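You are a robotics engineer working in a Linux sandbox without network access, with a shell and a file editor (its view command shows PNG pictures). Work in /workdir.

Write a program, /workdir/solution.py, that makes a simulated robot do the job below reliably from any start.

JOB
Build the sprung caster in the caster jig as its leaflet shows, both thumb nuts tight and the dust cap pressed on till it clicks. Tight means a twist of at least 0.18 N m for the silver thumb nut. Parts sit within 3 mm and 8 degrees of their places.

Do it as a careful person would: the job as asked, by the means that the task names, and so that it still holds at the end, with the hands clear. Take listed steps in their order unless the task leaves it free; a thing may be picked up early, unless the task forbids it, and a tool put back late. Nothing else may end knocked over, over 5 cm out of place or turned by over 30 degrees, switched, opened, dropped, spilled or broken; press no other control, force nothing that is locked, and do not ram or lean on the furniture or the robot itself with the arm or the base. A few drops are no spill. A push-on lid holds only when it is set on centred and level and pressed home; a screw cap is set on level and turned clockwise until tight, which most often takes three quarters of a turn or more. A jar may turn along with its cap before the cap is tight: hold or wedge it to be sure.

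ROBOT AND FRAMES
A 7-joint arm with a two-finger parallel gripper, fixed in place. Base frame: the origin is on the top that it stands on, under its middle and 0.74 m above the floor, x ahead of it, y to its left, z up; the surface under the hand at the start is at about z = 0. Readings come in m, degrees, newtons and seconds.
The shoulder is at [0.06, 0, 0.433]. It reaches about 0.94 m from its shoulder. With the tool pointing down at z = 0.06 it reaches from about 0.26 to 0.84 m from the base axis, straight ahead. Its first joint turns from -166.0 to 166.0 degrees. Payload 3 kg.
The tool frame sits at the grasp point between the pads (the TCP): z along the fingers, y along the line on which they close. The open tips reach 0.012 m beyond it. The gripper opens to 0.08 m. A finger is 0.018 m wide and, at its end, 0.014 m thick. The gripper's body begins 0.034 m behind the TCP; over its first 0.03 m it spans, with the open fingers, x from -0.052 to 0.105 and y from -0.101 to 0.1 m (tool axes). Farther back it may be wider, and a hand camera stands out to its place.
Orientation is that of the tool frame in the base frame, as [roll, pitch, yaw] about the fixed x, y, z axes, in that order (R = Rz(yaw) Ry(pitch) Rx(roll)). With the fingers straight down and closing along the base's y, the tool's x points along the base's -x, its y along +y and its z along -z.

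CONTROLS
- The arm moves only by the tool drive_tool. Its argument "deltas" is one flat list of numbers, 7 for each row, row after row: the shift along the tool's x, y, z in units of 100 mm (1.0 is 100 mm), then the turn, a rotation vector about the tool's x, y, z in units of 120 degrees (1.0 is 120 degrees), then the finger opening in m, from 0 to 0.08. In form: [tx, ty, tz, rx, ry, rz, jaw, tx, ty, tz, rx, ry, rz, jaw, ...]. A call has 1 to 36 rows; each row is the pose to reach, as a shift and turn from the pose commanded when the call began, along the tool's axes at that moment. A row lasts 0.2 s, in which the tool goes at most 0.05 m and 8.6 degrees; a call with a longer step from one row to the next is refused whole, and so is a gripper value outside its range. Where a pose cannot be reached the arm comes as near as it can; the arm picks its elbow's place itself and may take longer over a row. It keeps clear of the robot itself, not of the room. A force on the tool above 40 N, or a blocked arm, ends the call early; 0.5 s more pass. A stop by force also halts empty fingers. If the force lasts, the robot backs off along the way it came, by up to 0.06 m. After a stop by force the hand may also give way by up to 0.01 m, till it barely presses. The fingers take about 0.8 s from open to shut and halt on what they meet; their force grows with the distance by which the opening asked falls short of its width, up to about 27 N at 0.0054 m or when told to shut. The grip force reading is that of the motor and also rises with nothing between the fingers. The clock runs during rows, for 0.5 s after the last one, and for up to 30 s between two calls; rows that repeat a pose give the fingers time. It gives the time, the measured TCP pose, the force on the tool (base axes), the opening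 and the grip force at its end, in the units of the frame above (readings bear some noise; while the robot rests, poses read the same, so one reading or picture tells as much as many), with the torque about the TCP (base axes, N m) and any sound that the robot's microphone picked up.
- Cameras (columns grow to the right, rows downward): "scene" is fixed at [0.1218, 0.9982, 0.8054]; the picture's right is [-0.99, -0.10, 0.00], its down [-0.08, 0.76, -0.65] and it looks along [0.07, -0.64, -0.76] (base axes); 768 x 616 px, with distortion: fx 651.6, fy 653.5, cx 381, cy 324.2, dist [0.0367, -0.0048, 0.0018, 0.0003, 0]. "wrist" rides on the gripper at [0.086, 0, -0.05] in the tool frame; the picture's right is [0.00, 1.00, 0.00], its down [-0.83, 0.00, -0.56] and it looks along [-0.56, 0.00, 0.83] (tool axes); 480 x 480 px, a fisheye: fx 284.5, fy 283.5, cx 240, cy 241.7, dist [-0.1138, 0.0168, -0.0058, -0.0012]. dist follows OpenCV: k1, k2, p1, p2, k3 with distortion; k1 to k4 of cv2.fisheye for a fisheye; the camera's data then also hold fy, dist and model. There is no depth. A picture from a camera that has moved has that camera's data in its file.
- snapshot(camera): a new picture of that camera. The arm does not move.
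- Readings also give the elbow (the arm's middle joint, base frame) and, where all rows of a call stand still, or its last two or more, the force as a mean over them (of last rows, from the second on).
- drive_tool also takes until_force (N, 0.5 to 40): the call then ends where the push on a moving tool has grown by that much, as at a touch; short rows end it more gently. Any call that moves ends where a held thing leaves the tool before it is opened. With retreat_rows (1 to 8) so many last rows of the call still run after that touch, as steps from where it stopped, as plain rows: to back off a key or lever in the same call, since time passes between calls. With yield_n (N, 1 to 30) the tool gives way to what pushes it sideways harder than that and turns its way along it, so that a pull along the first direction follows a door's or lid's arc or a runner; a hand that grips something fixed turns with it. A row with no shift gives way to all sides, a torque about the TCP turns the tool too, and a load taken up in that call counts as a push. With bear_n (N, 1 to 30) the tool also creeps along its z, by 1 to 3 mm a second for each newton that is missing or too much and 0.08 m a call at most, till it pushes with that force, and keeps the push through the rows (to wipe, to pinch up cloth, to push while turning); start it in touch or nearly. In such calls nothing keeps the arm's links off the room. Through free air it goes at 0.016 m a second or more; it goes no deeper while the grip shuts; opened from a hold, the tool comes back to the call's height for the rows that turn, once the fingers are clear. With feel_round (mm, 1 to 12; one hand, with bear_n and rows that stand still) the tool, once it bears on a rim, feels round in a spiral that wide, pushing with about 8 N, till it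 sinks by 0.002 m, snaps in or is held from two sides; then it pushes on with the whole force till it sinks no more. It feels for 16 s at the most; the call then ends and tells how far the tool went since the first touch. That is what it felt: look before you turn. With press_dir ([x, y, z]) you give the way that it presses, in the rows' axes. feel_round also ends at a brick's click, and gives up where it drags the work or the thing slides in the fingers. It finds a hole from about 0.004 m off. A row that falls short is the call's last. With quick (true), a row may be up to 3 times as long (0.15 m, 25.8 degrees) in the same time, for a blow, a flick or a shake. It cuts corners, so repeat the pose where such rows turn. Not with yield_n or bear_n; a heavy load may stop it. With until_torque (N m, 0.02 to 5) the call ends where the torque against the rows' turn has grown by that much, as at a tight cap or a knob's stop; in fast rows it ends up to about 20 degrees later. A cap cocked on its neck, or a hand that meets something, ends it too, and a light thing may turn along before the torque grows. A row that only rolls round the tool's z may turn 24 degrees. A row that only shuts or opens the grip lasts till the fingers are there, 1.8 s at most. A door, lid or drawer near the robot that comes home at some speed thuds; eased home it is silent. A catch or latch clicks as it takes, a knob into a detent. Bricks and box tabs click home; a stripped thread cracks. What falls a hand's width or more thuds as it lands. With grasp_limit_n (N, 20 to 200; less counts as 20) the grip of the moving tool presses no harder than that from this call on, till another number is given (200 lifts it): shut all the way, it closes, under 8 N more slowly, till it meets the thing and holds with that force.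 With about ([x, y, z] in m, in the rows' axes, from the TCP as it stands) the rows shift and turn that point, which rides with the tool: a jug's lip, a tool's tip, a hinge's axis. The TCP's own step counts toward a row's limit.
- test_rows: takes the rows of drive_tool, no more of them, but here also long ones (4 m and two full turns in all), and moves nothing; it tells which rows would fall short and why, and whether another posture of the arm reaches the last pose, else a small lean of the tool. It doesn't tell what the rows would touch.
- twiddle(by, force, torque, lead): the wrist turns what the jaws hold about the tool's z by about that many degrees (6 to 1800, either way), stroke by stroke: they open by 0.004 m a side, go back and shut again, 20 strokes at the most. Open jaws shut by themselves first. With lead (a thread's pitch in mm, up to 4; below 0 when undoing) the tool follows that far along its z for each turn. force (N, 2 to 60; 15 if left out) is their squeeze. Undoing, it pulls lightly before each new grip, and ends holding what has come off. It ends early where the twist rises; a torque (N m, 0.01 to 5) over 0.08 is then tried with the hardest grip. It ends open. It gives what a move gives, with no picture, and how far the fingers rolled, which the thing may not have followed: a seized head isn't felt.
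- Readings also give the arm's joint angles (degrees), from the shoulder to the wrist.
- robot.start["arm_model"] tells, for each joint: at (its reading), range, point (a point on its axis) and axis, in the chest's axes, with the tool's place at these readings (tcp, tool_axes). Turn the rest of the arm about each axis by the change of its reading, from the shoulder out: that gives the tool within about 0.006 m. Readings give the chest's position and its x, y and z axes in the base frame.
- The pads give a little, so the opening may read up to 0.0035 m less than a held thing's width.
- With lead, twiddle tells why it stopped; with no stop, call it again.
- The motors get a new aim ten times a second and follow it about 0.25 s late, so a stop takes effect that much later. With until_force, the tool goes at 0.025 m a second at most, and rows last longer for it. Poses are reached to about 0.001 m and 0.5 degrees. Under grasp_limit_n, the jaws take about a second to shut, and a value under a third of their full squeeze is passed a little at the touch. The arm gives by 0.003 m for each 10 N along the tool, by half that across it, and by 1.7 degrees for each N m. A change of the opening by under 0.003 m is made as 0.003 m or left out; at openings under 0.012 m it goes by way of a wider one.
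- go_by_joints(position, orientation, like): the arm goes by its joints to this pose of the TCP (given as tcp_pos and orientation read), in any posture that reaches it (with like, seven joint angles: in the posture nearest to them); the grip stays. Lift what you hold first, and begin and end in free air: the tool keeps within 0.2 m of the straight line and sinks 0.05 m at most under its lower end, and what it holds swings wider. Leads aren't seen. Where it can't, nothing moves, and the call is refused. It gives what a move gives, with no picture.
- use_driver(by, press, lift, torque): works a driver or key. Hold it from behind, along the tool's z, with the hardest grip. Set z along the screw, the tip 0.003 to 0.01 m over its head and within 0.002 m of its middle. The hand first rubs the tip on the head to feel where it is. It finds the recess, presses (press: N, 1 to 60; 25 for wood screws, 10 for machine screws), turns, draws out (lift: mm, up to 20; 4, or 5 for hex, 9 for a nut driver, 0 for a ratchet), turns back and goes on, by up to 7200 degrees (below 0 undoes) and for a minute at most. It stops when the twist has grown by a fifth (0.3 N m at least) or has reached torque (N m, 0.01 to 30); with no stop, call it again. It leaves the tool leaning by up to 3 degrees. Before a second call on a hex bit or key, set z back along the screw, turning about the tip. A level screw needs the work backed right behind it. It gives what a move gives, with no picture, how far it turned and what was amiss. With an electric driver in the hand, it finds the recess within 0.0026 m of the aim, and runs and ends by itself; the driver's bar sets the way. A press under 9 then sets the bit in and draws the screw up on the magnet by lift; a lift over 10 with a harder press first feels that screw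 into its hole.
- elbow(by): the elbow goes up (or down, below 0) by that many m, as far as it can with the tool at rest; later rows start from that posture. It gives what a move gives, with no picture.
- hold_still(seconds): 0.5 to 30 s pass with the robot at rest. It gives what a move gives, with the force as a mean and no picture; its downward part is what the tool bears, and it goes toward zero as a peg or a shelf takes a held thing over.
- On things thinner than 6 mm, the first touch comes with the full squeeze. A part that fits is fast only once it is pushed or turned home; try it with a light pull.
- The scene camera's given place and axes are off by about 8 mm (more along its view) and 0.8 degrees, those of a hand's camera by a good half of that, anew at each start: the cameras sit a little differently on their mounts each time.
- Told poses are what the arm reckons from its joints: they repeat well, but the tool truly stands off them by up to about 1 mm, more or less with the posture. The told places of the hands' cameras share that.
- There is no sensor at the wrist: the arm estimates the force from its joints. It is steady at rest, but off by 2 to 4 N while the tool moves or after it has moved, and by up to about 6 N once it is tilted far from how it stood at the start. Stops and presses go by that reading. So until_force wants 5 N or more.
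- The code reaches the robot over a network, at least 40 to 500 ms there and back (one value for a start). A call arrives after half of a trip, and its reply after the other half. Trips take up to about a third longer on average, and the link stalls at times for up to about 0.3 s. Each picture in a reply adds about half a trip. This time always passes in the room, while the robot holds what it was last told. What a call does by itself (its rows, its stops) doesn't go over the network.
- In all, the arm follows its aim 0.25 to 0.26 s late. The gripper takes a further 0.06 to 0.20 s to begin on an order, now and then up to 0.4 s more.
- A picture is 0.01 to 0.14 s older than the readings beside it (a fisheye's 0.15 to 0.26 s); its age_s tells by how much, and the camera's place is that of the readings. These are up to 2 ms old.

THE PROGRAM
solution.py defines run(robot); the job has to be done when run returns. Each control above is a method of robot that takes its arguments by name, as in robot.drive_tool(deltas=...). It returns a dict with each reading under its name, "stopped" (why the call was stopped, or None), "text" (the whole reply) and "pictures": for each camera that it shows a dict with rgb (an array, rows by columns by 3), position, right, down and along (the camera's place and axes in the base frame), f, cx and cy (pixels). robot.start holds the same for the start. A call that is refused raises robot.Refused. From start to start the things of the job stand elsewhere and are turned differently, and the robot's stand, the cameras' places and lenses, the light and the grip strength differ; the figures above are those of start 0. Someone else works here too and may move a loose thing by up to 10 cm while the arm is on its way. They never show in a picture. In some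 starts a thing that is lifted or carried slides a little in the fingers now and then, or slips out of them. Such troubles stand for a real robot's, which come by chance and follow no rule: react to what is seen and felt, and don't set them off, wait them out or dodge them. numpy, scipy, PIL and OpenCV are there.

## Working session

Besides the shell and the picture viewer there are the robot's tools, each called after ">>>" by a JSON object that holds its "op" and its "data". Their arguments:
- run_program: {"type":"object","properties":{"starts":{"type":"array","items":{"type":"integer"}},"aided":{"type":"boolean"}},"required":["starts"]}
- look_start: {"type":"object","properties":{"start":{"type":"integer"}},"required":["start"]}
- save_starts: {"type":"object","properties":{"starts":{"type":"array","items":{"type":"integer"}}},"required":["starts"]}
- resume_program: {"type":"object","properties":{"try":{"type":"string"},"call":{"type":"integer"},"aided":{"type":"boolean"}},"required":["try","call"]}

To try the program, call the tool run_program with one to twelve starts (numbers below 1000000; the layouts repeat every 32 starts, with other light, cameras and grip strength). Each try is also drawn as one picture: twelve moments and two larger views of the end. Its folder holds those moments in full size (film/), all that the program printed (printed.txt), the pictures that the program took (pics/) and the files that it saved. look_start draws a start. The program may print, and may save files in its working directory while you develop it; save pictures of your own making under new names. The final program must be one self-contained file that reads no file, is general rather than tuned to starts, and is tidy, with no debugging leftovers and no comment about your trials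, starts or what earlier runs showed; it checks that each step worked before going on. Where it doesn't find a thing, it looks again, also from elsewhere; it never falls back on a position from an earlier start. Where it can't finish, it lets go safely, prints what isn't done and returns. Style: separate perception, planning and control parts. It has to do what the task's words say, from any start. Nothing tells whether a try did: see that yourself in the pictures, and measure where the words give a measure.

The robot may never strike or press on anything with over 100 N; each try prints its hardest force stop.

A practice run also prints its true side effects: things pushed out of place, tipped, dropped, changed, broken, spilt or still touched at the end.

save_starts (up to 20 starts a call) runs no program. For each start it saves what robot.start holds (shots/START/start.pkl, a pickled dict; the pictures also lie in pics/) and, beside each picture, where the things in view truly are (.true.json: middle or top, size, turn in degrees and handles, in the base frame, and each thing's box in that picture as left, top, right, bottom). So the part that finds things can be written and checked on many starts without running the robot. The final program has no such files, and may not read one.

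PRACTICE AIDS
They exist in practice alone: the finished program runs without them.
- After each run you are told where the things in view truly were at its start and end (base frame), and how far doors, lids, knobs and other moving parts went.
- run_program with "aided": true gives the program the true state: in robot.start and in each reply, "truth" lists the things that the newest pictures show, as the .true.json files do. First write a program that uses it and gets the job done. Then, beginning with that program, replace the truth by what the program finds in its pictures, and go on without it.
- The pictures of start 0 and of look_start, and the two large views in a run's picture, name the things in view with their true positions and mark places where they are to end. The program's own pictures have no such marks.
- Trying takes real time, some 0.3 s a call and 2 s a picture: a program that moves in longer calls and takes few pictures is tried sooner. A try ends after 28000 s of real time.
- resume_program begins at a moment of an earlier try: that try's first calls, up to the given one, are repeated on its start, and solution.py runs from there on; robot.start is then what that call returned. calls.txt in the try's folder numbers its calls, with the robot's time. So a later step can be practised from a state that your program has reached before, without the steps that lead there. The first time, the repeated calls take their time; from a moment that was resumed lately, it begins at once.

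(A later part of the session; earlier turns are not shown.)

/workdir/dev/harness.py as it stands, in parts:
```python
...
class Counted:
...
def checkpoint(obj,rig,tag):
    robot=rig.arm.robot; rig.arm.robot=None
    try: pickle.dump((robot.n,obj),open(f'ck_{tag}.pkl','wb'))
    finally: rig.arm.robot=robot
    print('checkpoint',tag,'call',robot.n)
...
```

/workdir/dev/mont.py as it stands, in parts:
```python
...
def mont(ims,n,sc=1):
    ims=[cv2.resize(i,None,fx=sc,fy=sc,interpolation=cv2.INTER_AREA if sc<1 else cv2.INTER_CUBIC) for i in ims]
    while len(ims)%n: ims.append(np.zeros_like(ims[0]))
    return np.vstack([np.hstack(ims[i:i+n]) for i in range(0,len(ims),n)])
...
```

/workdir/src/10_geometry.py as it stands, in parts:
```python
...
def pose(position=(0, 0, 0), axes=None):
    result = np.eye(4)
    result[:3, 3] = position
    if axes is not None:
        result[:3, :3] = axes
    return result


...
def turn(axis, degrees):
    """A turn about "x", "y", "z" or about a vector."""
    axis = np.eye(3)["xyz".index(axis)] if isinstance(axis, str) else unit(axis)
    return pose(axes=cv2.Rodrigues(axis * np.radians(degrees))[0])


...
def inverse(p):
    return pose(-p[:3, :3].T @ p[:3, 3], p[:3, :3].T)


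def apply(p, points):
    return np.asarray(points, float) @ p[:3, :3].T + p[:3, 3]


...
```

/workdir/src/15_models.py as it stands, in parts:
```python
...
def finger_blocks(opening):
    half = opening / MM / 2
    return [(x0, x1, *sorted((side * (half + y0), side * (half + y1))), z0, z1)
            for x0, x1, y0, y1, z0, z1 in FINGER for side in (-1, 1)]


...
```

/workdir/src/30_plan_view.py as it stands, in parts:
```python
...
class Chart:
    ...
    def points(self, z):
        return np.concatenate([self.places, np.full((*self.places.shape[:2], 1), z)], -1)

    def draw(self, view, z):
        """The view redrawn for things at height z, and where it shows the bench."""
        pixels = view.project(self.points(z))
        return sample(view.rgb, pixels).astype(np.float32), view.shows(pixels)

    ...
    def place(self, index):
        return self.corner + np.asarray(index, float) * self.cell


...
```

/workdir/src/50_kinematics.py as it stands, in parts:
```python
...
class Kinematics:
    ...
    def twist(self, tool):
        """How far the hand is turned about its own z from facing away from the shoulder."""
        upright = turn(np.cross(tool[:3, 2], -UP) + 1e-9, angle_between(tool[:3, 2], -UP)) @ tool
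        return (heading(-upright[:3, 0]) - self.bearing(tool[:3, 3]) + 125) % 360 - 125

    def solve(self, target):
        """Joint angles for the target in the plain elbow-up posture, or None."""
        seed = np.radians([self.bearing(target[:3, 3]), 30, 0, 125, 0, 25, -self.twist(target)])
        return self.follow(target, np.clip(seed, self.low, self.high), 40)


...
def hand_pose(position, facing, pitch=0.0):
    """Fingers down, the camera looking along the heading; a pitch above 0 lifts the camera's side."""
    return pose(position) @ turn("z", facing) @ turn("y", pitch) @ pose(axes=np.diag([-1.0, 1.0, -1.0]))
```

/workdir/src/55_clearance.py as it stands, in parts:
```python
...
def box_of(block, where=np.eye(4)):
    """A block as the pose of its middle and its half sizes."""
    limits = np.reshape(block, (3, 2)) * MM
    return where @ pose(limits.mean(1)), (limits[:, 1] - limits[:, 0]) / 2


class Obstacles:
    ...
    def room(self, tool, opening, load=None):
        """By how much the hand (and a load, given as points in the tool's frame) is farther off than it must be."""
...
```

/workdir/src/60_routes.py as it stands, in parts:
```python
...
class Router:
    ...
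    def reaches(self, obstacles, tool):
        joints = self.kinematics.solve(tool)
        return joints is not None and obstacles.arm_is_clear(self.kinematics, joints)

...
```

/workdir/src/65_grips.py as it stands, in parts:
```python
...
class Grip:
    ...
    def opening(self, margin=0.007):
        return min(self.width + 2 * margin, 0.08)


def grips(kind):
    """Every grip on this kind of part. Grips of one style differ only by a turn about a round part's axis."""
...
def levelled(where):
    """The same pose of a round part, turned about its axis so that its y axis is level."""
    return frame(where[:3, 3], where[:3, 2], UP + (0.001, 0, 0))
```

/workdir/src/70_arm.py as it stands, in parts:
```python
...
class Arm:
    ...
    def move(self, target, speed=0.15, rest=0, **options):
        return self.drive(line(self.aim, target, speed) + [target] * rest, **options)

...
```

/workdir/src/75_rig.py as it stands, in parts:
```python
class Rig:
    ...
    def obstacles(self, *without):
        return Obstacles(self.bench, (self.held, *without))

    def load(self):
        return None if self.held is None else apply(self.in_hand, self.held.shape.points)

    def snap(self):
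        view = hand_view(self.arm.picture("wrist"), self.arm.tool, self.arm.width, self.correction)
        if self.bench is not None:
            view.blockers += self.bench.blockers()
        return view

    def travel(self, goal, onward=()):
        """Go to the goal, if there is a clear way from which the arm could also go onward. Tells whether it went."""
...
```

```bash
cd /workdir && sed -e "s/'size'.*'yaw'/yaw/; s/np.float64//g; s/the commanded pose now lies.*got//" runs/012_start10/printed.txt | cut -c1-200 | head -150
```

```text
== studded leg
 look [ 1.39 -0.33 -0.91] [0.13 0.03 0.79] 0.77
 grip (0.18, 0, 0) twist -9 place (0, (0.0)) -49
 hover [ 0.24 -0.07 -0.41] [-0.05  0.07  0.12] 0.78 [434.1712 321.7365  -0.814 ] {'name': 'studded fork leg', 'centre': [0.446, 0.293, 0.032], yaw: -78.0, 'tilt': 0, 'foot_top_z': [0.0, 0.063]}
 at None [ 0.03 -0.1  -0.15] [-0.08 -0.03 -0.03] 0.74 arm err [ 0.22 -0.06  0.14] [-0.12 -0.1  -0.09]
 width 72.0 31.6 pre [ 0.    0.1  -0.08] [-0.15 -0.18 -0.11]
checkpoint held_studded_leg call 12
 in hand [-0.3  -0.74 -0.45] [0.09 0.11 0.15] shift [-0.3052 -0.8075 -0.3988] 0.71 F [-0.9 -0.7 -2.5]
 arm err [-0.0999  0.3009  0.283 ]
  [17] drive_tool F=[ 0.5  0.6 -1.2] w=72.0 
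 engage None ((4.566739719219614), array([0.63, 0.3 , 0.  ]))
  [18] drive_tool F=[-0.3  0.8 -1. ] w=72.0 
 down None ((3.266739719219619), array([0.53, 0.1 , 0.  ]))
  [19] drive_tool F=[-1.1 -0.6  2. ] w=72.0 
 home None ((-0.3204492352049323), array([ 0.8 ,  0.33, -0.  ]))
  [20] drive_tool F=[-0.8  0.   0.2] w=78.0 mean force: [-0.8, -0.2, 0.32]
 verify [-0.47  0.79 -0.07] [ 0.    0.   -0.18] 0.74 [476.0903 148.6203  59.1124] {'name': 'studded fork leg', 'centre': [0.476, 0.149, 0.06], yaw: -136.0, 'tilt': 0, 'foot_top_z': [0.028, 0.091]}
checkpoint studded_leg call 23
== lower spacer
 look [ 0.1   0.97 -0.02] [-0.01 -0.03 -0.  ] 0.85
 grip (0, 0, 6) twist 25 place (90, (0.016)) 23
 hover [ 0.19 -0.04 -0.64] [ 0.01  0.01 -0.  ] 0.84 [679.3275 402.7763  21.3484] {'name': 'gold axle spacer', 'centre': [0.678, 0.404, 0.022], yaw: -123.0, 'tilt': 0, 'foot_top_z': [0.018, 0.026]}
 at None [ 0.03  0.1  -0.34] [-0.03  0.05 -0.  ] 0.78 arm err [-0.08 -0.27 -0.55] [-0.18  0.08 -0.09]
 width 13.799999999999999 30.7 pre [-0.21  0.03 -0.9 ] [ 0.05 -0.13 -0.09]
checkpoint held_lower_spacer call 35
 in hand [-0.41 -0.87 -0.36] [-0.73 -0.52 -0.  ] shift [-0.4692 -0.7789 -0.3604] 0.78 F [-1.2  1.1 -1. ]
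 arm err [-0.1106 -0.4967 -0.6429]
  [40] drive_tool F=[-1.   0.6 -0.4] w=13.8 
 engage None ((51.95705989754631), array([-0.11, -0.1 , -0.  ]))
  [41] drive_tool F=[-1.5  0.2 -0.9] w=13.8 
 down None ((19.557059870394916), array([-0.01,  0.2 ,  0.  ]))
  [42] drive_tool F=[-1.2  0.4 -0.5] w=13.8 
 home None ((16.157059876433333), array([-0.01,  0.1 ,  0.  ]))
  [43] drive_tool F=[-0.9  0.7 -0.4] w=20.0 mean force: [-0.8, 0.86, -0.52]
 verify [0.38 0.39 0.18] [0. 0. 0.] 0.83 [495.9262 174.5152  37.5469] {'name': 'gold axle spacer', 'centre': [0.495, 0.176, 0.038], yaw: -136.0, 'tilt': 0, 'foot_top_z': [0.034, 0.042]}
checkpoint lower_spacer call 46
== lower bearing
 look [0.35 1.09 0.54] [ 0.03  0.08 -0.  ] 0.83
 grip (0, 0, 6) twist 24 place (150, (0.008)) 23
 hover [ 0.25  0.21 -1.03] [ 0.04 -0.14  0.  ] 0.7 [738.0171 364.7979  21.0091] {'name': 'blue-sealed bearing', 'centre': [0.737, 0.366, 0.022], yaw: -123.0, 'tilt': 0, 'foot_top_z': [0.018, 0.025]}
 at None [ 0.18  0.07 -0.3 ] [ 0.17 -0.32  0.  ] 0.7 arm err [ 0.01  0.37 -0.29] [ 0.04 -0.17 -0.04]
 width 20.8 31.4 pre [ 0.36 -0.25 -0.59] [ 0.12 -0.15 -0.04]
checkpoint held_lower_bearing call 58
 in hand [ 0.25 -0.78 -0.08] [0.43 0.05 0.  ] shift [ 0.2587 -0.826  -0.0814] 0.76 F [-1.4 -1.2  0.1]
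 arm err [-0.2088  0.2005  0.6615]
  [63] drive_tool F=[-1.2  0.8 -0.7] w=20.8 
 engage None ((43.96119243662209), array([ 0.07, -0.1 ,  0.  ]))
  [64] drive_tool F=[-1.9  1.  -1. ] w=20.8 
 down None ((11.26117658110482), array([0.18, 0.09, 0.  ]))
  [65] drive_tool F=[-1.  -0.7 -1.2] w=20.8 
 home None ((8.061192409470724), array([0.17, 0.2 , 0.  ]))
  [66] drive_tool F=[-1.1 -0.5 -0.8] w=26.8 mean force: [-1.09, -0.56, -1.04]
 verify [0.97 0.74 1.5 ] [0. 0. 0.] 0.82 [495.9262 174.5152  45.0469] {'name': 'blue-sealed bearing', 'centre': [0.496, 0.175, 0.046], yaw: -130.0, 'tilt': 0, 'foot_top_z': [0.042, 0.049]}
checkpoint lower_bearing call 69
== crush tube
 look [ 0.2   1.37 -0.05] [ 0.02  0.05 -0.  ] 0.75
 grip (0, 0, 6) twist 14 place (150, (0.004)) 23
 hover [ 0.29 -0.09 -1.15] [-0.01 -0.07 -0.  ] 0.79 [535.3383 327.0985  21.8024] {'name': 'black crush tube', 'centre': [0.534, 0.328, 0.023], yaw: -123.0, 'tilt': 0, 'foot_top_z': [0.018, 0.028]}
 at None [-0.08 -0.01  0.26] [-0.01 -0.03 -0.  ] 0.77 arm err [-0.02  0.45 -0.3 ] [-0.16  0.21 -0.09]
 width 12.200000000000001 31.2 pre [ 0.16 -0.41 -0.04] [-0.04 -0.3  -0.09]
checkpoint held_crush_tube call 81
 in hand [-0.93 -0.87  0.8 ] [0.38 0.47 0.  ] shift [-0.883  -0.9092  0.8032] 0.78 F [-1.8 -1.5 -1.7]
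 arm err [-0.0935  0.1182  0.7174]
  [86] drive_tool F=[-0.6  0.6 -0.2] w=12.2 
 engage None ((36.61773889416764), array([-0.01, -0.39, -0.  ]))
  [87] drive_tool F=[-1.3 -0.8 -0.6] w=12.2 
 down None ((7.217738876052635), array([-0.01, -0.09, -0.  ]))
  [88] drive_tool F=[-0.4 -0.6 -0.2] w=12.2 
 home None ((4.317738870014257), array([-0.01,  0.01, -0.  ]))
  [89] drive_tool F=[-0.6 -0.5 -0.1] w=18.2 mean force: [-0.48, -0.51, -0.05]
 verify [ 0.85  0.77 -0.56] [-0.  0.  0.] 0.57 [495.9262 174.5152  53.5469] {'name': 'black crush tube', 'centre': [0.495, 0.175, 0.054], yaw: -127.0, 'tilt': 0, 'foot_top_z': [0.049, 0.059]}
checkpoint crush_tube call 92
== wheel
 look [ 0.48 -1.6  -0.03] [ 0.23 -0.01  0.  ] 0.84
 grip (0, 0, 5) twist -14 place (255, (0.0)) 23
 hover [ 0.14  0.08 -0.24] [-0.07 -0.2  -0.  ] 0.75 [589.44   113.5569  14.7225] {'name': 'yellow urethane wheel', 'centre': [0.589, 0.115, 0.015], yaw: 1.0, 'tilt': 0, 'foot_top_z': [0.0, 0.03]}
 at None [-0.   -0.06 -0.41] [ 0.26  0.1  -0.  ] 0.66 arm err [ 0.12 -0.22 -0.18] [ 0.1   0.12 -0.19]
 width 56.9 30.5 pre [ 0.26 -0.13 -0.59] [ 0.17 -0.02 -0.19]
checkpoint held_wheel call 104
 in hand [ 1.46 -0.65 -0.22] [ 0.36  0.39 -0.  ] shift [ 1.501  -0.6873 -0.2175] 0.59 F [-0.1 -0.5 -1.5]
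 arm err [-0.4755  0.5337 -0.0328]
  [109] drive_tool F=[-0.7  0.4 -0.7] w=56.9 
 engage None ((47.366690354517296), array([-0.78, -0.39, -0.  ]))
  [110] drive_tool F=[-1.2 -0.9 -1.2] w=56.9 
 down None ((2.7666903184144123), array([-0.18, -0.69, -0.  ]))
  [111] drive_tool F=[-2.  -0.7  2.6] w=56.9 
 home None ((-0.533309729807917), array([ 0.22, -0.49, -0.  ]))
  [112] drive_tool F=[-1.   0.2  1.4] w=62.9 mean force: [-1.35, -0.28, 1.95]
 verify [2.31 1.58 0.64] [-0. -0. -0.] 0.72 [495.9262 174.5152  53.5469] {'name': 'yellow urethane wheel', 'centre': [0.495, 0.174, 0.054], yaw: 47.0, 'tilt': 0, 'foot_top_z': [0.039, 0.069]}
checkpoint wheel call 115
== upper bearing
 look [0.02 0.98 0.21] [0.04 0.11 0.  ] 0.94
 grip (0, 0, 6) twist 59 place (120, (0.016)) 23
 hover [ 0.34 -0.01 -1.51] [ 0.15 -0.09  0.  ] 0.75 [708.3157 318.8512  20.202 ] {'name': 'blue-sealed bearing', 'centre': [0.707, 0.32, 0.022], yaw: -123.0, 'tilt': 0, 'foot_top_z': [0.018, 0.025]}
 at None [-0.08 -0.08  0.41] [ 0.35 -0.04  0.  ] 0.73 arm err [-0.06  0.21  0.3 ] [ 0.1  -0.25 -0.1 ]
 width 20.8 30.6 pre [ 0.05 -0.25  0.71] [ 0.19  0.18 -0.1 ]
checkpoint held_upper_bearing call 127
 in hand [-0.15 -0.74  0.19] [ 0.71  0.71 -0.  ] shift [-0.081  -0.8097  0.1907] 0.75 F [-0.3  0.3 -0.2]
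 arm err [-0.1695 -0.3529  0.1625]
  [132] drive_tool F=[-0.6  0.1  0.7] w=20.8 
 engage None ((27.462624444929737), array([ 0.23, -0.55, -0.  ]))
  [133] drive_tool F=[-0.6  0.2 -1. ] w=20.8 
 down None ((18.762624466000567), array([-0.07, -0.45, -0.  ]))
  [134] drive_tool F=[-0.8  0.3 -1.3] w=20.8 
 home None ((15.962624456921791), array([-0.17, -0.15, -0.  ]))
  [135] drive_tool F=[-0.7  0.7 -0.9] w=26.8 mean force: [-0.67, 0.67, -0.98]
 verify [0. 0. 0.] [0. 0. 0.] 0.0 [495.9262 174.5152  62.0469] {'name': 'blue-sealed bearing', 'centre': [0.496, 0.175, 0.062], yaw: -163.0, 'tilt': 0, 'foot_top_z': [0.059, 0.066]}
checkpoint upper_bearing call 138
== upper spacer
 look [0.44 1.41 0.12] [ 0. -0. -0.] 0.84
 grip (0, 0, 6) twist 26 place (120, (0.008)) 23
 hover [-0.08  0.1  -0.47] [-0.03 -0.02  0.  ] 0.84 [649.3366 356.3616  21.6536] {'name': 'gold axle spacer', 'centre': [0.648, 0.358, 0.022], yaw: -123.0, 'tilt': 0, 'foot_top_z': [0.018, 0.026]}
 at None [ 0.05  0.17 -0.41] [-0.03  0.01 -0.  ] 0.79 arm err [ 0.52 -0.05 -0.55] [-0.03  0.18  0.17]
 width 13.799999999999999 30.9 pre [ 0.27  0.66 -0.95] [ 0.11 -0.11  0.17]
checkpoint held_upper_spacer call 150
 in hand [ 0.06 -1.    0.04] [-0.17 -0.17 -0.  ] shift [ 0.0419 -0.9816  0.0373] 0.8 F [-1.6 -0.5 -1. ]
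 arm err [-0.2341 -0.231   0.0992]
  [155] drive_tool F=[-1.3  1.2 -1. ] w=13.8 
 engage None ((20.198601492736703), array([-0.05, -0.92, -0.  ]))
  [156] drive_tool F=[-0.3 -0.1 -0.4] w=13.8 
 down None ((10.998601498690343), array([-0.45, -0.42, -0.  ]))
  [157] drive_tool F=[-0.4 -1.1 -0.7] w=13.8 
 home None ((8.198601468583199), array([-0.05, -0.52, -0.  ]))
  [158] drive_tool F=[-0.7 -1.1 -0.2] w=20.0 mean force: [-0.54, -0.96, -0.28]
 verify [-1.17  0.82  0.91] [-0. -0. -0.] 0.57 [495.9262 174.5152  69.5469] {'name': 'gold axle spacer', 'centre': [0.496, 0.175, 0.07], yaw: -134.0, 'tilt': 0, 'foot_top_z': [0.066, 0.074]}
checkpoint upper_spacer call 161
== crown
 look [ 0.21  1.85 -1.26] [-0.06 -0.24 -0.63] 0.78
 grip (0.18, 0, 5) twist 70 place (0, (0.0)) 30
 hover [-0.14 -0.01 -0.1 ] [0.15 0.29 0.06] 0.71 [397.2384 -54.6803   8.6421] {'name': 'fork crown', 'centre': [0.376, -0.085, 0.03], yaw: 79.0, 'tilt': 90, 'foot_top_z': [0.01, 0.05]}
 at None [ 0.45 -0.08  0.88] [-0.04  0.2   0.15] 0.61 arm err [ 0.15  0.07 -0.28] [ 0.11  0.14 -0.17]
 width 29.9 30.7 pre [ 0.23 -0.01  0.66] [-0.15  0.34 -0.02]
checkpoint held_crown call 173
 in hand [-0.07 -1.07 -0.08] [-1.18  0.56  0.54] shift [ 0.244  -0.6018  0.1221] 0.52 F [-1.1 -0.7 -3.3]
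 arm err [-0.1149 -0.9966 -0.2131]
  [178] drive_tool F=[-1.7 -0.2 -2.3] w=29.9 
 engage None ((51.86510836989867), array([-0.24, -0.42, -0.  ]))
  [179] drive_tool F=[ 0.6 -0.4 -3.2] w=29.9 
 down None ((3.1651083458301925), array([ 0.16, -0.62, -0.  ]))
  [180] drive_tool F=[-1.  -1.   2.7] w=29.9 
 home None ((-0.19723289470610178), array([ 0.17, -0.35, -0.  ]))
  [181] drive_tool F=[-0.7 -0.6 -0.5] w=35.9 mean force: [-0.74, -0.79, -0.8]
 verify [-0.4   0.99 -0.12] [ 0.   -0.   -0.27] 0.72 [437.4454  92.5611  53.5469] {'name': 'fork crown', 'centre': [0.437, 0.093, 0.054], yaw: -135.0, 'tilt': 90, 'foot_top_z': [0.034, 0.075]}
checkpoint crown call 184
== bumper
 look [ 0.64 -1.43  0.65] [ 0.02 -0.    0.  ] 0.9
 grip (0, 0, 2) twist 50 place (60, (0.002)) -65
 hover [ 0.32  0.   -2.19] [ 0.12 -0.2  -0.  ] 0.68 [485.9413   2.6841  18.4611] {'name': 'green bumper', 'centre': [0.485, 0.004, 0.02], yaw: 164.0, 'tilt': 0, 'foot_top_z': [0.0, 0.039]}
 at None [-0.07 -0.04  0.22] [ 0.19 -0.4   0.  ] 0.58 arm err [ 0.83 -0.02 -0.24] [ 0.02 -0.05  0.06]
 width 21.3 30.9 pre [ 0.62  0.39 -0.02] [ 0.18 -0.34  0.06]
```

View /workdir/runs/012_start10/mont.png

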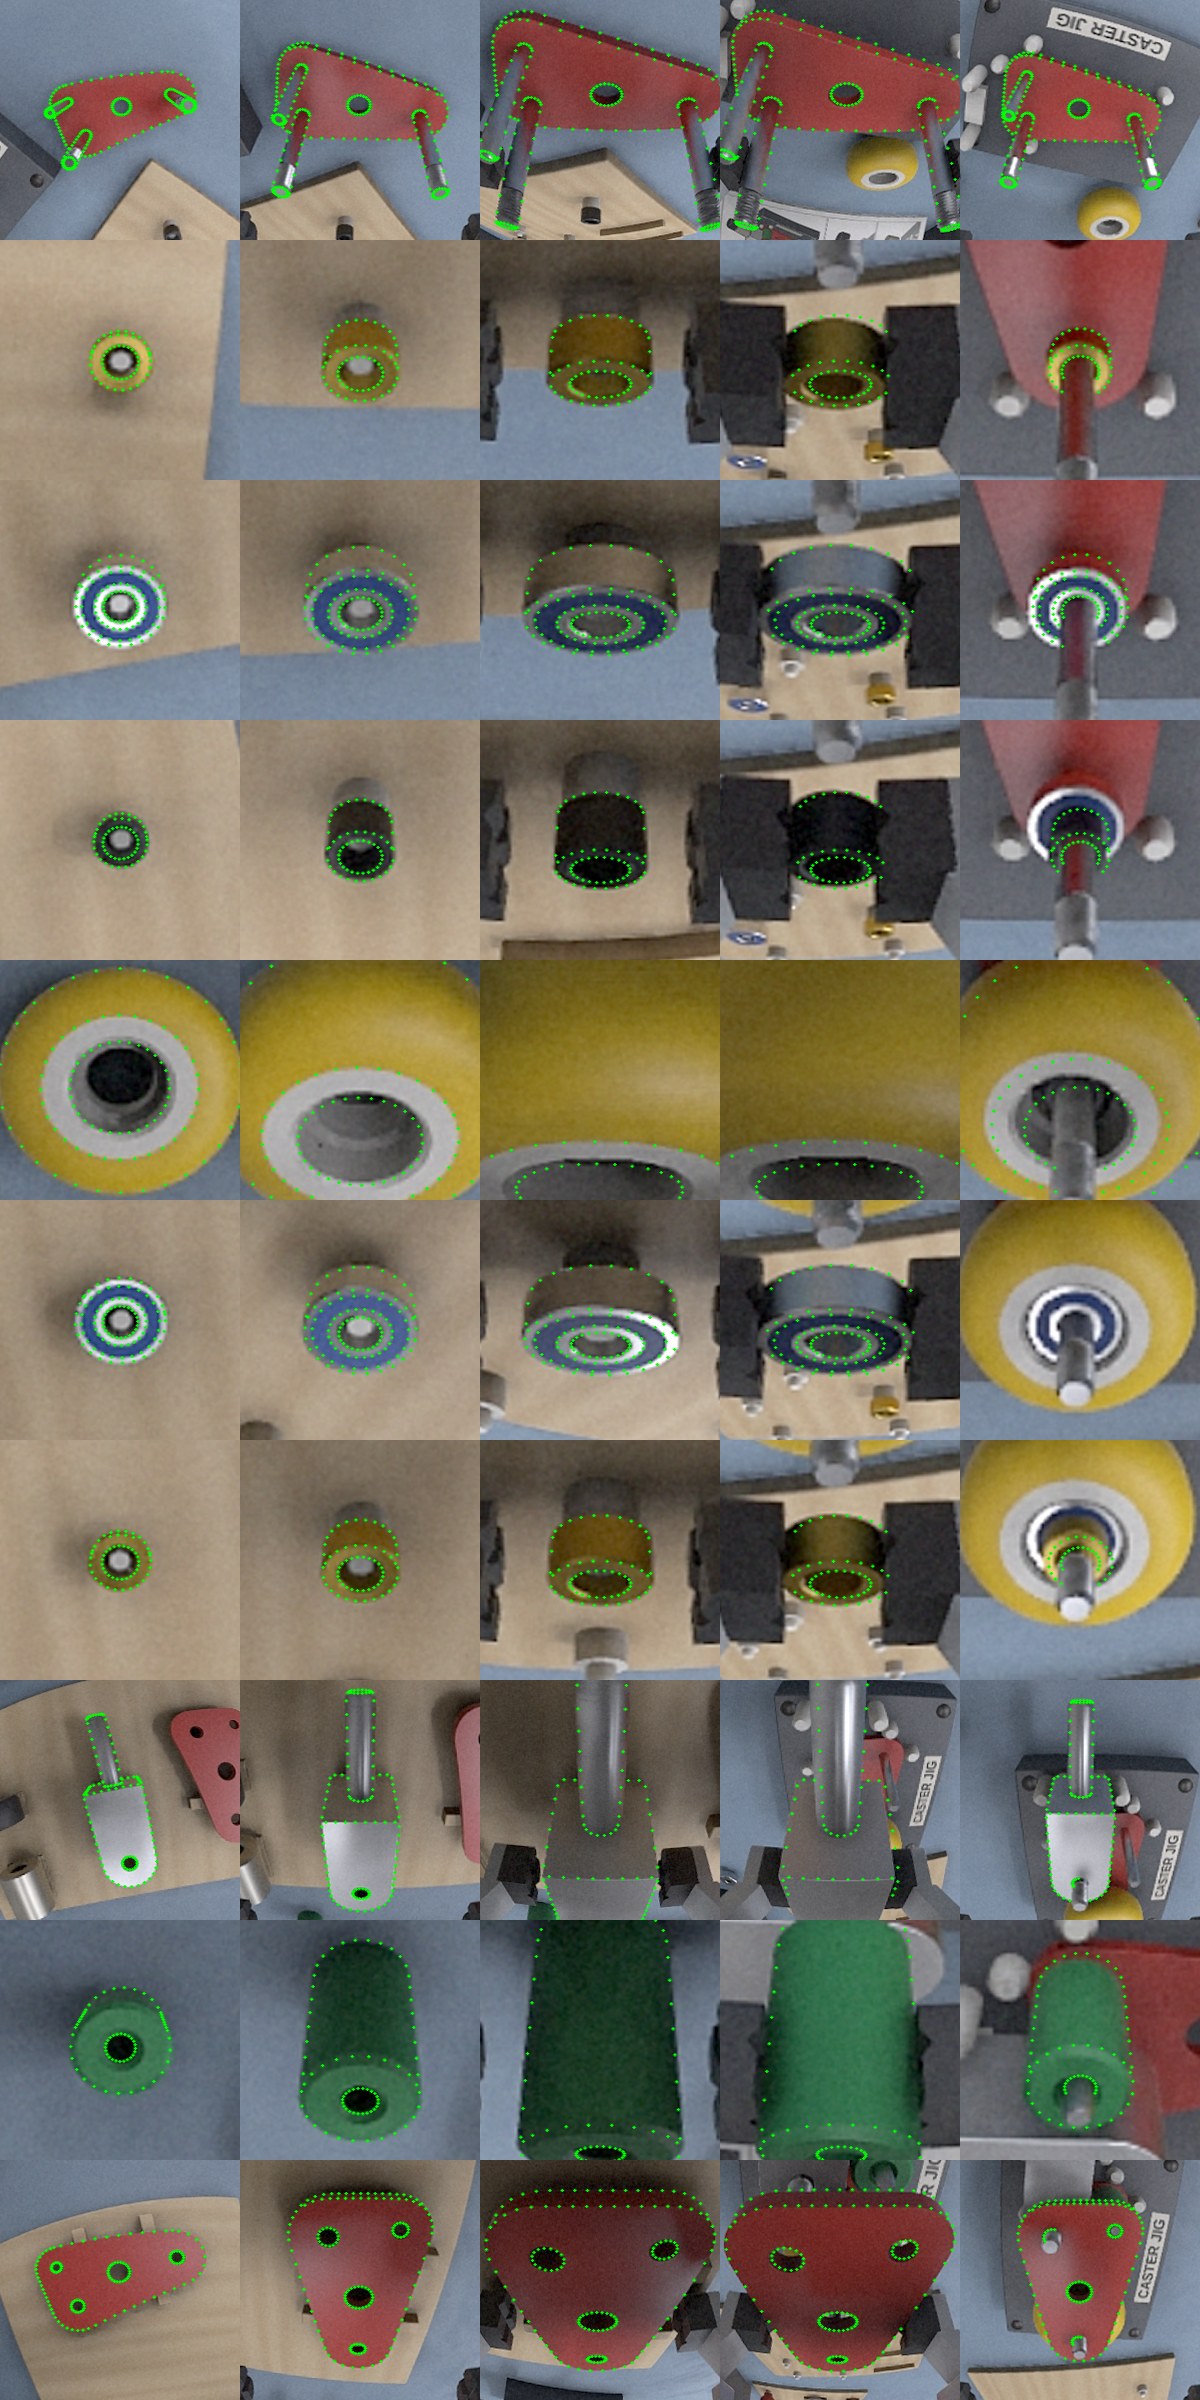

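```bash
cd /workdir && cp solution.py dev/exp1.py && cat > solution.py <<'E'
import sys; sys.path.insert(0,'/workdir/dev')
from exp1 import *
def run(robot):
    n,rig=pickle.load(open('/workdir/runs/012_start10/ck_plain_leg.pkl','rb'))
    R=Counted(robot,n); rig.arm.robot=R; arm=rig.arm; b=rig.bench
    try:
        seat=SEATS[10]
        thing=b.all('nut')[0]
        g,best=pick(rig,thing,seat,R)
        _,spin,d,P=best; way=UP
        def tool(dist): return pose(way*dist)@host_pose(b,seat)@seat.place@turn('z',spin)@inverse(rig.in_hand)
        def gap():
            e=(arm.tool@rig.in_hand)[:3,3]-(host_pose(b,seat)@seat.place)[:3,3]; return round(e@way*1000,2),np.round((e-way*(e@way))*1000,2)
        assert rig.travel(tool(seat.lead+0.012))
        v=rig.snap(); IM.append(draw(v,[(thing.shape,arm.tool@rig.in_hand)],size=100,sc=2.4))
        R.verbose=True
        arm.move(tool(seat.lead+0.002),0.03,rest=1)
        stop=arm.move(tool(0),0.004,until_force=6); print(gap())
        v=rig.snap(); IM.append(draw(v,[(thing.shape,arm.tool@rig.in_hand)],size=100,sc=2.4))
        checkpoint((rig,thing,g,best),rig,'nut_on')
        for k in range(12):
            r=arm.act('twiddle',by=720,force=15,torque=0.25,lead=1.25); print(r['text']); print(gap(),arm.kinematics.twist(arm.tool))
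            v=rig.snap(); IM.append(draw(v,[(thing.shape,arm.tool@rig.in_hand)],size=100,sc=2.4))
            if r['stopped']: break
    finally:
        cv2.imwrite('mont.png',mont(IM,5))
E
```

```text
(no output)
```

>>> {"op": "resume_program", "data": {"try": "012_start10", "call": 230, "aided": true}}

```text
start 10: the program crashed; ended at 328 s after 3 calls; force stops 0; side effects: none; picture: runs/013_start10/film.png
truly, at the start (base frame, m): studded fork leg middle [0.446, 0.293, 0.032], turned -78.0 degrees; plain fork leg middle [0.316, -0.051, 0.021], turned -122.0 degrees; gold axle spacer middle [0.678, 0.404, 0.022], turned -123.0 degrees; blue-sealed bearing middle [0.737, 0.366, 0.022], turned -123.0 degrees; gold axle spacer middle [0.648, 0.358, 0.022], turned -123.0 degrees; blue-sealed bearing middle [0.707, 0.32, 0.022], turned -123.0 degrees; black crush tube middle [0.534, 0.328, 0.023], turned -123.0 degrees; yellow urethane wheel middle [0.589, 0.115, 0.015], turned 1.0 degrees; green bumper middle [0.485, 0.004, 0.02], turned 164.0 degrees; fork crown middle [0.376, -0.085, 0.03], turned 79.0 degrees; stem barrel middle [0.467, -0.082, 0.026], turned -137.0 degrees; silver thumb nut middle [0.716, 0.163, 0.008], turned -154.0 degrees; silver thumb nut middle [0.252, 0.119, 0.008], turned 91.0 degrees; black dust cap middle [0.435, -0.132, 0.026], turned 64.0 degrees; caster leaflet middle [0.707, -0.118, 0.133], turned -136.0 degrees; narrow caster kitting board middle [0.375, -0.088, 0.012], turned -122.0 degrees
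truly, at the end (base frame, m): studded fork leg middle [0.477, 0.148, 0.06], turned -136.0 degrees; plain fork leg middle [0.477, 0.148, 0.077], turned -136.0 degrees; yellow urethane wheel middle [0.495, 0.174, 0.054], turned 48.0 degrees; green bumper middle [0.44, 0.134, 0.054], turned 69.0 degrees; fork crown middle [0.437, 0.093, 0.054], turned -134.0 degrees; stem barrel middle [0.467, -0.082, 0.026], turned -163.0 degrees; silver thumb nut middle [0.716, 0.163, 0.008], turned -154.0 degrees; silver thumb nut middle [0.252, 0.119, 0.008], turned 91.0 degrees; black dust cap middle [0.435, -0.132, 0.026], turned 67.0 degrees; wide caster kitting board middle [0.635, 0.337, 0.012], turned -123.0 degrees; red ball grip middle [0.9, 0.433, 0.037], turned -135.0 degrees; caster leaflet middle [0.707, -0.118, 0.133], turned -136.0 degrees; black thumb nut middle [0.95, 0.479, 0.026], turned -135.0 degrees; grey brake cover middle [0.849, 0.53, 0.021], turned -135.0 degrees; second brake kitting board middle [0.884, 0.537, 0.012], turned -135.0 degrees; black thumb nut middle [0.992, 0.521, 0.026], turned -135.0 degrees
 look [ 0.85 -1.51 -0.06] [ 0.01  0.   -0.  ] 0.6
Traceback (most recent call last):
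  File "solution.py", line 9, in run
    g,best=pick(rig,thing,seat,R)
           ~~~~^^^^^^^^^^^^^^^^^^
  File "/workdir/dev/exp1.py", line 31, in pick
    else: raise Setback('no grip')
          ^^^^^^^^^^^^^^^^^^^^^^^^
lib.Setback: no grip

During handling of the above exception, another exception occurred:

Traceback (most recent call last):
  File "solution.py", line 26, in run
    cv2.imwrite('mont.png',mont(IM,5))
                           ~~~~^^^^^^
  File "/workdir/dev/mont.py", line 5, in mont
    return np.vstack([np.hstack(ims[i:i+n]) for i in range(0,len(ims),n)])
           ~~~~~~~~~^^^^^^^^^^^^^^^^^^^^^^^^^^^^^^^^^^^^^^^^^^^^^^^^^^^^^^
ValueError: need at least one array to concatenate
```

```bash
cd /workdir && cat > /tmp/t.py <<'E'
import sys; sys.path.insert(0,'/workdir/dev')
from exp1 import *
n,rig=pickle.load(open('/workdir/runs/012_start10/ck_plain_leg.pkl','rb'))
b=rig.bench; th=b.all('nut')[0]; ob=rig.obstacles(th); print(th.pose[:3,3], apply(inverse(b.jig),th.pose[:3,3]))
th.pose=levelled(th.pose)
for g in grips('nut'):
    T=th.pose@g.tool
    if g.style==(0,0,5): print(round(rig.arm.kinematics.twist(T)),round(ob.room(T,g.opening())*1000,1),rig.router.reaches(ob,T),end=' | ')
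seat=SEATS[10]
g=[g for g in grips('nut') if g.style==(0,0,5)][0]
print()
for spin in range(0,360,30):
    P=host_pose(b,seat)@seat.place@turn('z',spin)@g.tool; print(round(ob.room(P,g.opening(.003))*1000,1),end=' ')
E
python3 /tmp/t.py
```

```text
[0.716 0.163 0.008] [-0.1786  0.1627  0.0084]
-104 -28.5 True | -89 -29.8 True | -74 -26.3 True | -59 -28.2 True | -44 -29.9 True | -29 -14.4 True | -14 0.0 True | 1 -3.1 True | 16 -5.2 True | 31 -2.7 True | 46 -3.9 True | 61 -14.3 True | 76 -28.5 True | 91 -29.8 True | 106 -26.3 True | 121 -28.2 True | 136 -29.9 True | 151 -14.4 True | 166 -17.6 True | 181 -14.8 True | 196 -14.2 True | 211 -13.2 True | 226 -14.9 True | -119 -14.3 True | 
2.3 2.3 2.3 2.3 2.3 2.3 2.3 2.3 2.3 2.3 2.3 2.3 
```

```bash
cd /workdir && sed -i "s/thing=b.all('nut')\[0\]/thing=b.all('nut')[1]/" solution.py
```

```text
(no output)
```

>>> {"op": "resume_program", "data": {"try": "012_start10", "call": 230, "aided": true}}

```text
start 10: the program crashed; ended at 327 s after 3 calls; force stops 0; side effects: none; picture: runs/014_start10/film.png
truly, at the start (base frame, m): studded fork leg middle [0.446, 0.293, 0.032], turned -78.0 degrees; plain fork leg middle [0.316, -0.051, 0.021], turned -122.0 degrees; gold axle spacer middle [0.678, 0.404, 0.022], turned -123.0 degrees; blue-sealed bearing middle [0.737, 0.366, 0.022], turned -123.0 degrees; gold axle spacer middle [0.648, 0.358, 0.022], turned -123.0 degrees; blue-sealed bearing middle [0.707, 0.32, 0.022], turned -123.0 degrees; black crush tube middle [0.534, 0.328, 0.023], turned -123.0 degrees; yellow urethane wheel middle [0.589, 0.115, 0.015], turned 1.0 degrees; green bumper middle [0.485, 0.004, 0.02], turned 164.0 degrees; fork crown middle [0.376, -0.085, 0.03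], turned 79.0 degrees; stem barrel middle [0.467, -0.082, 0.026], turned -137.0 degrees; silver thumb nut middle [0.716, 0.163, 0.008], turned -154.0 degrees; silver thumb nut middle [0.252, 0.119, 0.008], turned 91.0 degrees; black dust cap middle [0.435, -0.132, 0.026], turned 64.0 degrees; caster leaflet middle [0.707, -0.118, 0.133], turned -136.0 degrees; narrow caster kitting board middle [0.375, -0.088, 0.012], turned -122.0 degrees
truly, at the end (base frame, m): studded fork leg middle [0.477, 0.148, 0.06], turned -136.0 degrees; plain fork leg middle [0.477, 0.148, 0.077], turned -136.0 degrees; yellow urethane wheel middle [0.495, 0.174, 0.054], turned 48.0 degrees; green bumper middle [0.44, 0.134, 0.054], turned 69.0 degrees; fork crown middle [0.437, 0.093, 0.054], turned -134.0 degrees; stem barrel middle [0.467, -0.082, 0.026], turned -163.0 degrees; silver thumb nut middle [0.716, 0.163, 0.008], turned -154.0 degrees; silver thumb nut middle [0.252, 0.119, 0.008], turned 91.0 degrees; black dust cap middle [0.435, -0.132, 0.026], turned 67.0 degrees; narrow caster kitting board middle [0.375, -0.088, 0.012], turned -122.0 degrees; wide caster kitting board middle [0.635, 0.337, 0.012], turned -123.0 degrees
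 look [ 0.74 -0.36 -0.57] [0.03 0.07 0.  ] 0.65
Traceback (most recent call last):
  File "solution.py", line 9, in run
    g,best=pick(rig,thing,seat,R)
           ~~~~^^^^^^^^^^^^^^^^^^
  File "/workdir/dev/exp1.py", line 31, in pick
    else: raise Setback('no grip')
          ^^^^^^^^^^^^^^^^^^^^^^^^
lib.Setback: no grip

During handling of the above exception, another exception occurred:

Traceback (most recent call last):
  File "solution.py", line 26, in run
    cv2.imwrite('mont.png',mont(IM,5))
                           ~~~~^^^^^^
  File "/workdir/dev/mont.py", line 5, in mont
    return np.vstack([np.hstack(ims[i:i+n]) for i in range(0,len(ims),n)])
           ~~~~~~~~~^^^^^^^^^^^^^^^^^^^^^^^^^^^^^^^^^^^^^^^^^^^^^^^^^^^^^^
ValueError: need at least one array to concatenate
```

```bash
cd /workdir && cat > /tmp/t.py <<'E'
import sys; sys.path.insert(0,'/workdir/dev')
from exp1 import *
n,rig=pickle.load(open('/workdir/runs/012_start10/ck_plain_leg.pkl','rb'))
b=rig.bench
def why(ob,tool,opening):
    boxes = [box_of(b) for b in HAND_BODY + finger_blocks(opening)] + [box_of(*CAMERA_HOUSING)]
    local=apply(inverse(tool),ob.points);best=(9,)
    for k,(m,h) in enumerate(boxes):
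        o=np.abs(apply(inverse(m),local))-h; a=np.linalg.norm(np.maximum(o,0),axis=1)+np.minimum(o.max(1),0)-ob.gaps
        best=min(best,(round(a.min()*1000,1),k,tuple((apply(inverse(ob.bench.jig),ob.points[a.argmin()])*1000).round().tolist())))
    return best
for th in b.all('nut'):
  ob=rig.obstacles(th); print(th.pose[:3,3], apply(inverse(b.jig),th.pose[:3,3]))
  th.pose=levelled(th.pose)
  for g in grips('nut')[:]:
    T=th.pose@g.tool
    if g.style==(0,0,5): print(round(rig.arm.kinematics.twist(T)),round(ob.room(T,g.opening())*1000,1),why(ob,T,g.opening()),rig.arm.kinematics.solve(T) is not None,rig.router.reaches(ob,T))
E
python3 /tmp/t.py | sed 's/np.float64//g'
```

```text
[0.716 0.163 0.008] [-0.1786  0.1627  0.0084]
-104 -28.5 ((-28.5), 0, (-237.0, 218.0, 79.0)) True True
-89 -29.8 ((-29.8), 0, (-237.0, 195.0, 79.0)) True True
-74 -26.3 ((-26.3), 0, (-237.0, 183.0, 79.0)) True True
-59 -28.2 ((-28.2), 0, (-237.0, 160.0, 79.0)) True True
-44 -29.9 ((-29.9), 0, (-237.0, 148.0, 79.0)) True True
-29 -14.4 ((-14.4), 0, (-237.0, 148.0, 68.0)) True True
-14 0.0 ((0.0), 0, (-237.0, 148.0, 57.0)) True True
1 -3.1 ((-3.1), 1, (-237.0, 171.0, 57.0)) True True
16 -5.2 ((-5.2), 1, (-237.0, 160.0, 57.0)) True True
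31 -2.7 ((-2.7), 1, (-237.0, 171.0, 57.0)) True True
46 -3.9 ((-3.9), 1, (-237.0, 160.0, 57.0)) True True
61 -14.3 ((-14.3), 0, (-237.0, 230.0, 57.0)) True True
76 -28.5 ((-28.5), 0, (-237.0, 218.0, 79.0)) True True
91 -29.8 ((-29.8), 0, (-237.0, 195.0, 79.0)) True True
106 -26.3 ((-26.3), 0, (-237.0, 183.0, 79.0)) True True
121 -28.2 ((-28.2), 0, (-237.0, 160.0, 79.0)) True True
136 -29.9 ((-29.9), 0, (-237.0, 148.0, 79.0)) True True
151 -14.4 ((-14.4), 0, (-237.0, 148.0, 68.0)) True True
166 -17.6 ((-17.6), 11, (-237.0, 230.0, 79.0)) True True
181 -14.8 ((-14.8), 2, (-237.0, 195.0, 91.0)) True True
196 -14.2 ((-14.2), 2, (-249.0, 183.0, 102.0)) True True
211 -13.2 ((-13.2), 2, (-249.0, 160.0, 102.0)) True True
226 -14.9 ((-14.9), 2, (-237.0, 148.0, 91.0)) True True
-119 -14.3 ((-14.3), 0, (-237.0, 230.0, 57.0)) True True
[0.252 0.119 0.008] [ 0.1815 -0.1332  0.0084]
-122 -9.0 ((-9.0), 0, (264.0, -192.0, 58.0)) False False
-107 -9.9 ((-9.9), 0, (256.0, -200.0, 58.0)) False False
-92 -5.6 ((-5.6), 0, (272.0, -184.0, 58.0)) False False
-77 0.5 ((0.5), 11, (206.0, -250.0, 80.0)) False False
-62 -10.5 ((-10.5), 11, (223.0, -234.0, 80.0)) False False
-47 -15.8 ((-15.8), 11, (239.0, -217.0, 80.0)) False False
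-32 -16.6 ((-16.6), 11, (256.0, -200.0, 80.0)) False False
-17 -14.3 ((-14.3), 11, (272.0, -184.0, 80.0)) False False
-2 -9.5 ((-9.5), 11, (289.0, -167.0, 80.0)) False False
13 1.2 ((1.2), 11, (306.0, -150.0, 80.0)) False False
28 -7.0 ((-7.0), 0, (231.0, -225.0, 58.0)) False False
43 -10.6 ((-10.6), 0, (248.0, -209.0, 58.0)) False False
58 -9.0 ((-9.0), 0, (264.0, -192.0, 58.0)) False False
73 -9.9 ((-9.9), 0, (256.0, -200.0, 58.0)) False False
88 -5.6 ((-5.6), 0, (272.0, -184.0, 58.0)) False False
103 2.2 ((4.7), 0, (289.0, -167.0, 58.0)) False False
118 2.2 (9,) False False
133 2.2 (9,) False False
148 2.2 (9,) False False
163 2.2 (9,) False False
178 2.2 (9,) False False
193 2.2 ((4.4), 0, (214.0, -242.0, 58.0)) False False
208 -7.0 ((-7.0), 0, (231.0, -225.0, 58.0)) False False
223 -10.6 ((-10.6), 0, (248.0, -209.0, 58.0)) False False
```

```bash
cd /workdir && cat > /tmp/t.py <<'E'
import sys; sys.path.insert(0,'/workdir/dev')
from exp1 import *
n,rig=pickle.load(open('/workdir/runs/012_start10/ck_plain_leg.pkl','rb'))
k=rig.arm.kinematics
print(np.degrees(k.low),np.degrees(k.high)); print(k.points); print(k.axes)
for r in (.24,.26,.27,.28,.29,.30,.32):
  for z in (0.016,0.06,0.12):
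    for tw in (0,150):
      T=hand_pose(apply(turn('z',25),[r,0,z]),25+tw); j=k.solve(T)
      print(r,z,tw,None if j is None else np.degrees(j).round(),end='   ')
    print()
E
python3 /tmp/t.py | sed 's/np.float64//g'
```

```text
[-164.  -99. -164.    6. -164.  -33. -209.] [164.  99. 164. 174. 164. 179. 119.]
[[ 0.0601  0.0001  0.4329]
 [ 0.0601  0.0001  0.4329]
 [ 0.0013 -0.0025  0.7434]
 [ 0.0822  0.0027  0.7588]
 [ 0.3967  0.0218  0.5242]
 [ 0.3967  0.0218  0.5242]
 [ 0.4847  0.027   0.4174]]
[[ 0.      0.      1.    ]
 [-0.0435  0.9991  0.    ]
 [-0.1861 -0.0081  0.9825]
 [-0.0633  0.998  -0.0037]
 [ 0.6576  0.0389 -0.7523]
 [-0.0589  0.9983  0.0001]
 [ 0.0018  0.0002 -1.    ]]
0.24 0.016 0 None   0.24 0.016 150 None   
0.24 0.06 0 None   0.24 0.06 150 None   
0.24 0.12 0 [  56.   16.   -4.  165.  138.    2. -111.]   0.24 0.12 150 None   
0.26 0.016 0 None   0.26 0.016 150 None   
0.26 0.06 0 None   0.26 0.06 150 None   
0.26 0.12 0 [  54.   17.   -2.  164.  128.    1. -101.]   0.26 0.12 150 None   
0.27 0.016 0 None   0.27 0.016 150 None   
0.27 0.06 0 None   0.27 0.06 150 None   
0.27 0.12 0 None   0.27 0.12 150 None   
0.28 0.016 0 None   0.28 0.016 150 None   
0.28 0.06 0 None   0.28 0.06 150 None   
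0.28 0.12 0 [-16.  33.  59. 171.  72. -29. -57.]   0.28 0.12 150 None   
0.29 0.016 0 None   0.29 0.016 150 None   
0.29 0.06 0 [ 16.  36.  18. 171.  23. -28. -15.]   0.29 0.06 150 [  16.   36.   18.  171.   23.  -28. -165.]   
0.29 0.12 0 [ -6.  25.  51. 171.  69. -21. -51.]   0.29 0.12 150 None   
0.3 0.016 0 None   0.3 0.016 150 None   
0.3 0.06 0 [ 31.  34.   0. 171.   0. -25.   6.]   0.3 0.06 150 [  31.   34.   -0.  171.   -0.  -25. -144.]   
0.3 0.12 0 [  4.  20.  41. 171.  64. -15. -45.]   0.3 0.12 150 [   4.   20.   41.  171.   64.  -15. -195.]   
0.32 0.016 0 [ 30.  44.   0. 163.   0. -27.   5.]   0.32 0.016 150 [  30.   44.   -0.  163.   -0.  -27. -145.]   
0.32 0.06 0 [ 30.  33.   0. 168.   0. -21.   5.]   0.32 0.06 150 [  30.   33.   -0.  169.   -0.  -21. -145.]   
0.32 0.12 0 [ 19.  16.  24. 171.  49.  -9. -31.]   0.32 0.12 150 [  19.   16.   24.  171.   49.   -9. -181.]   
```

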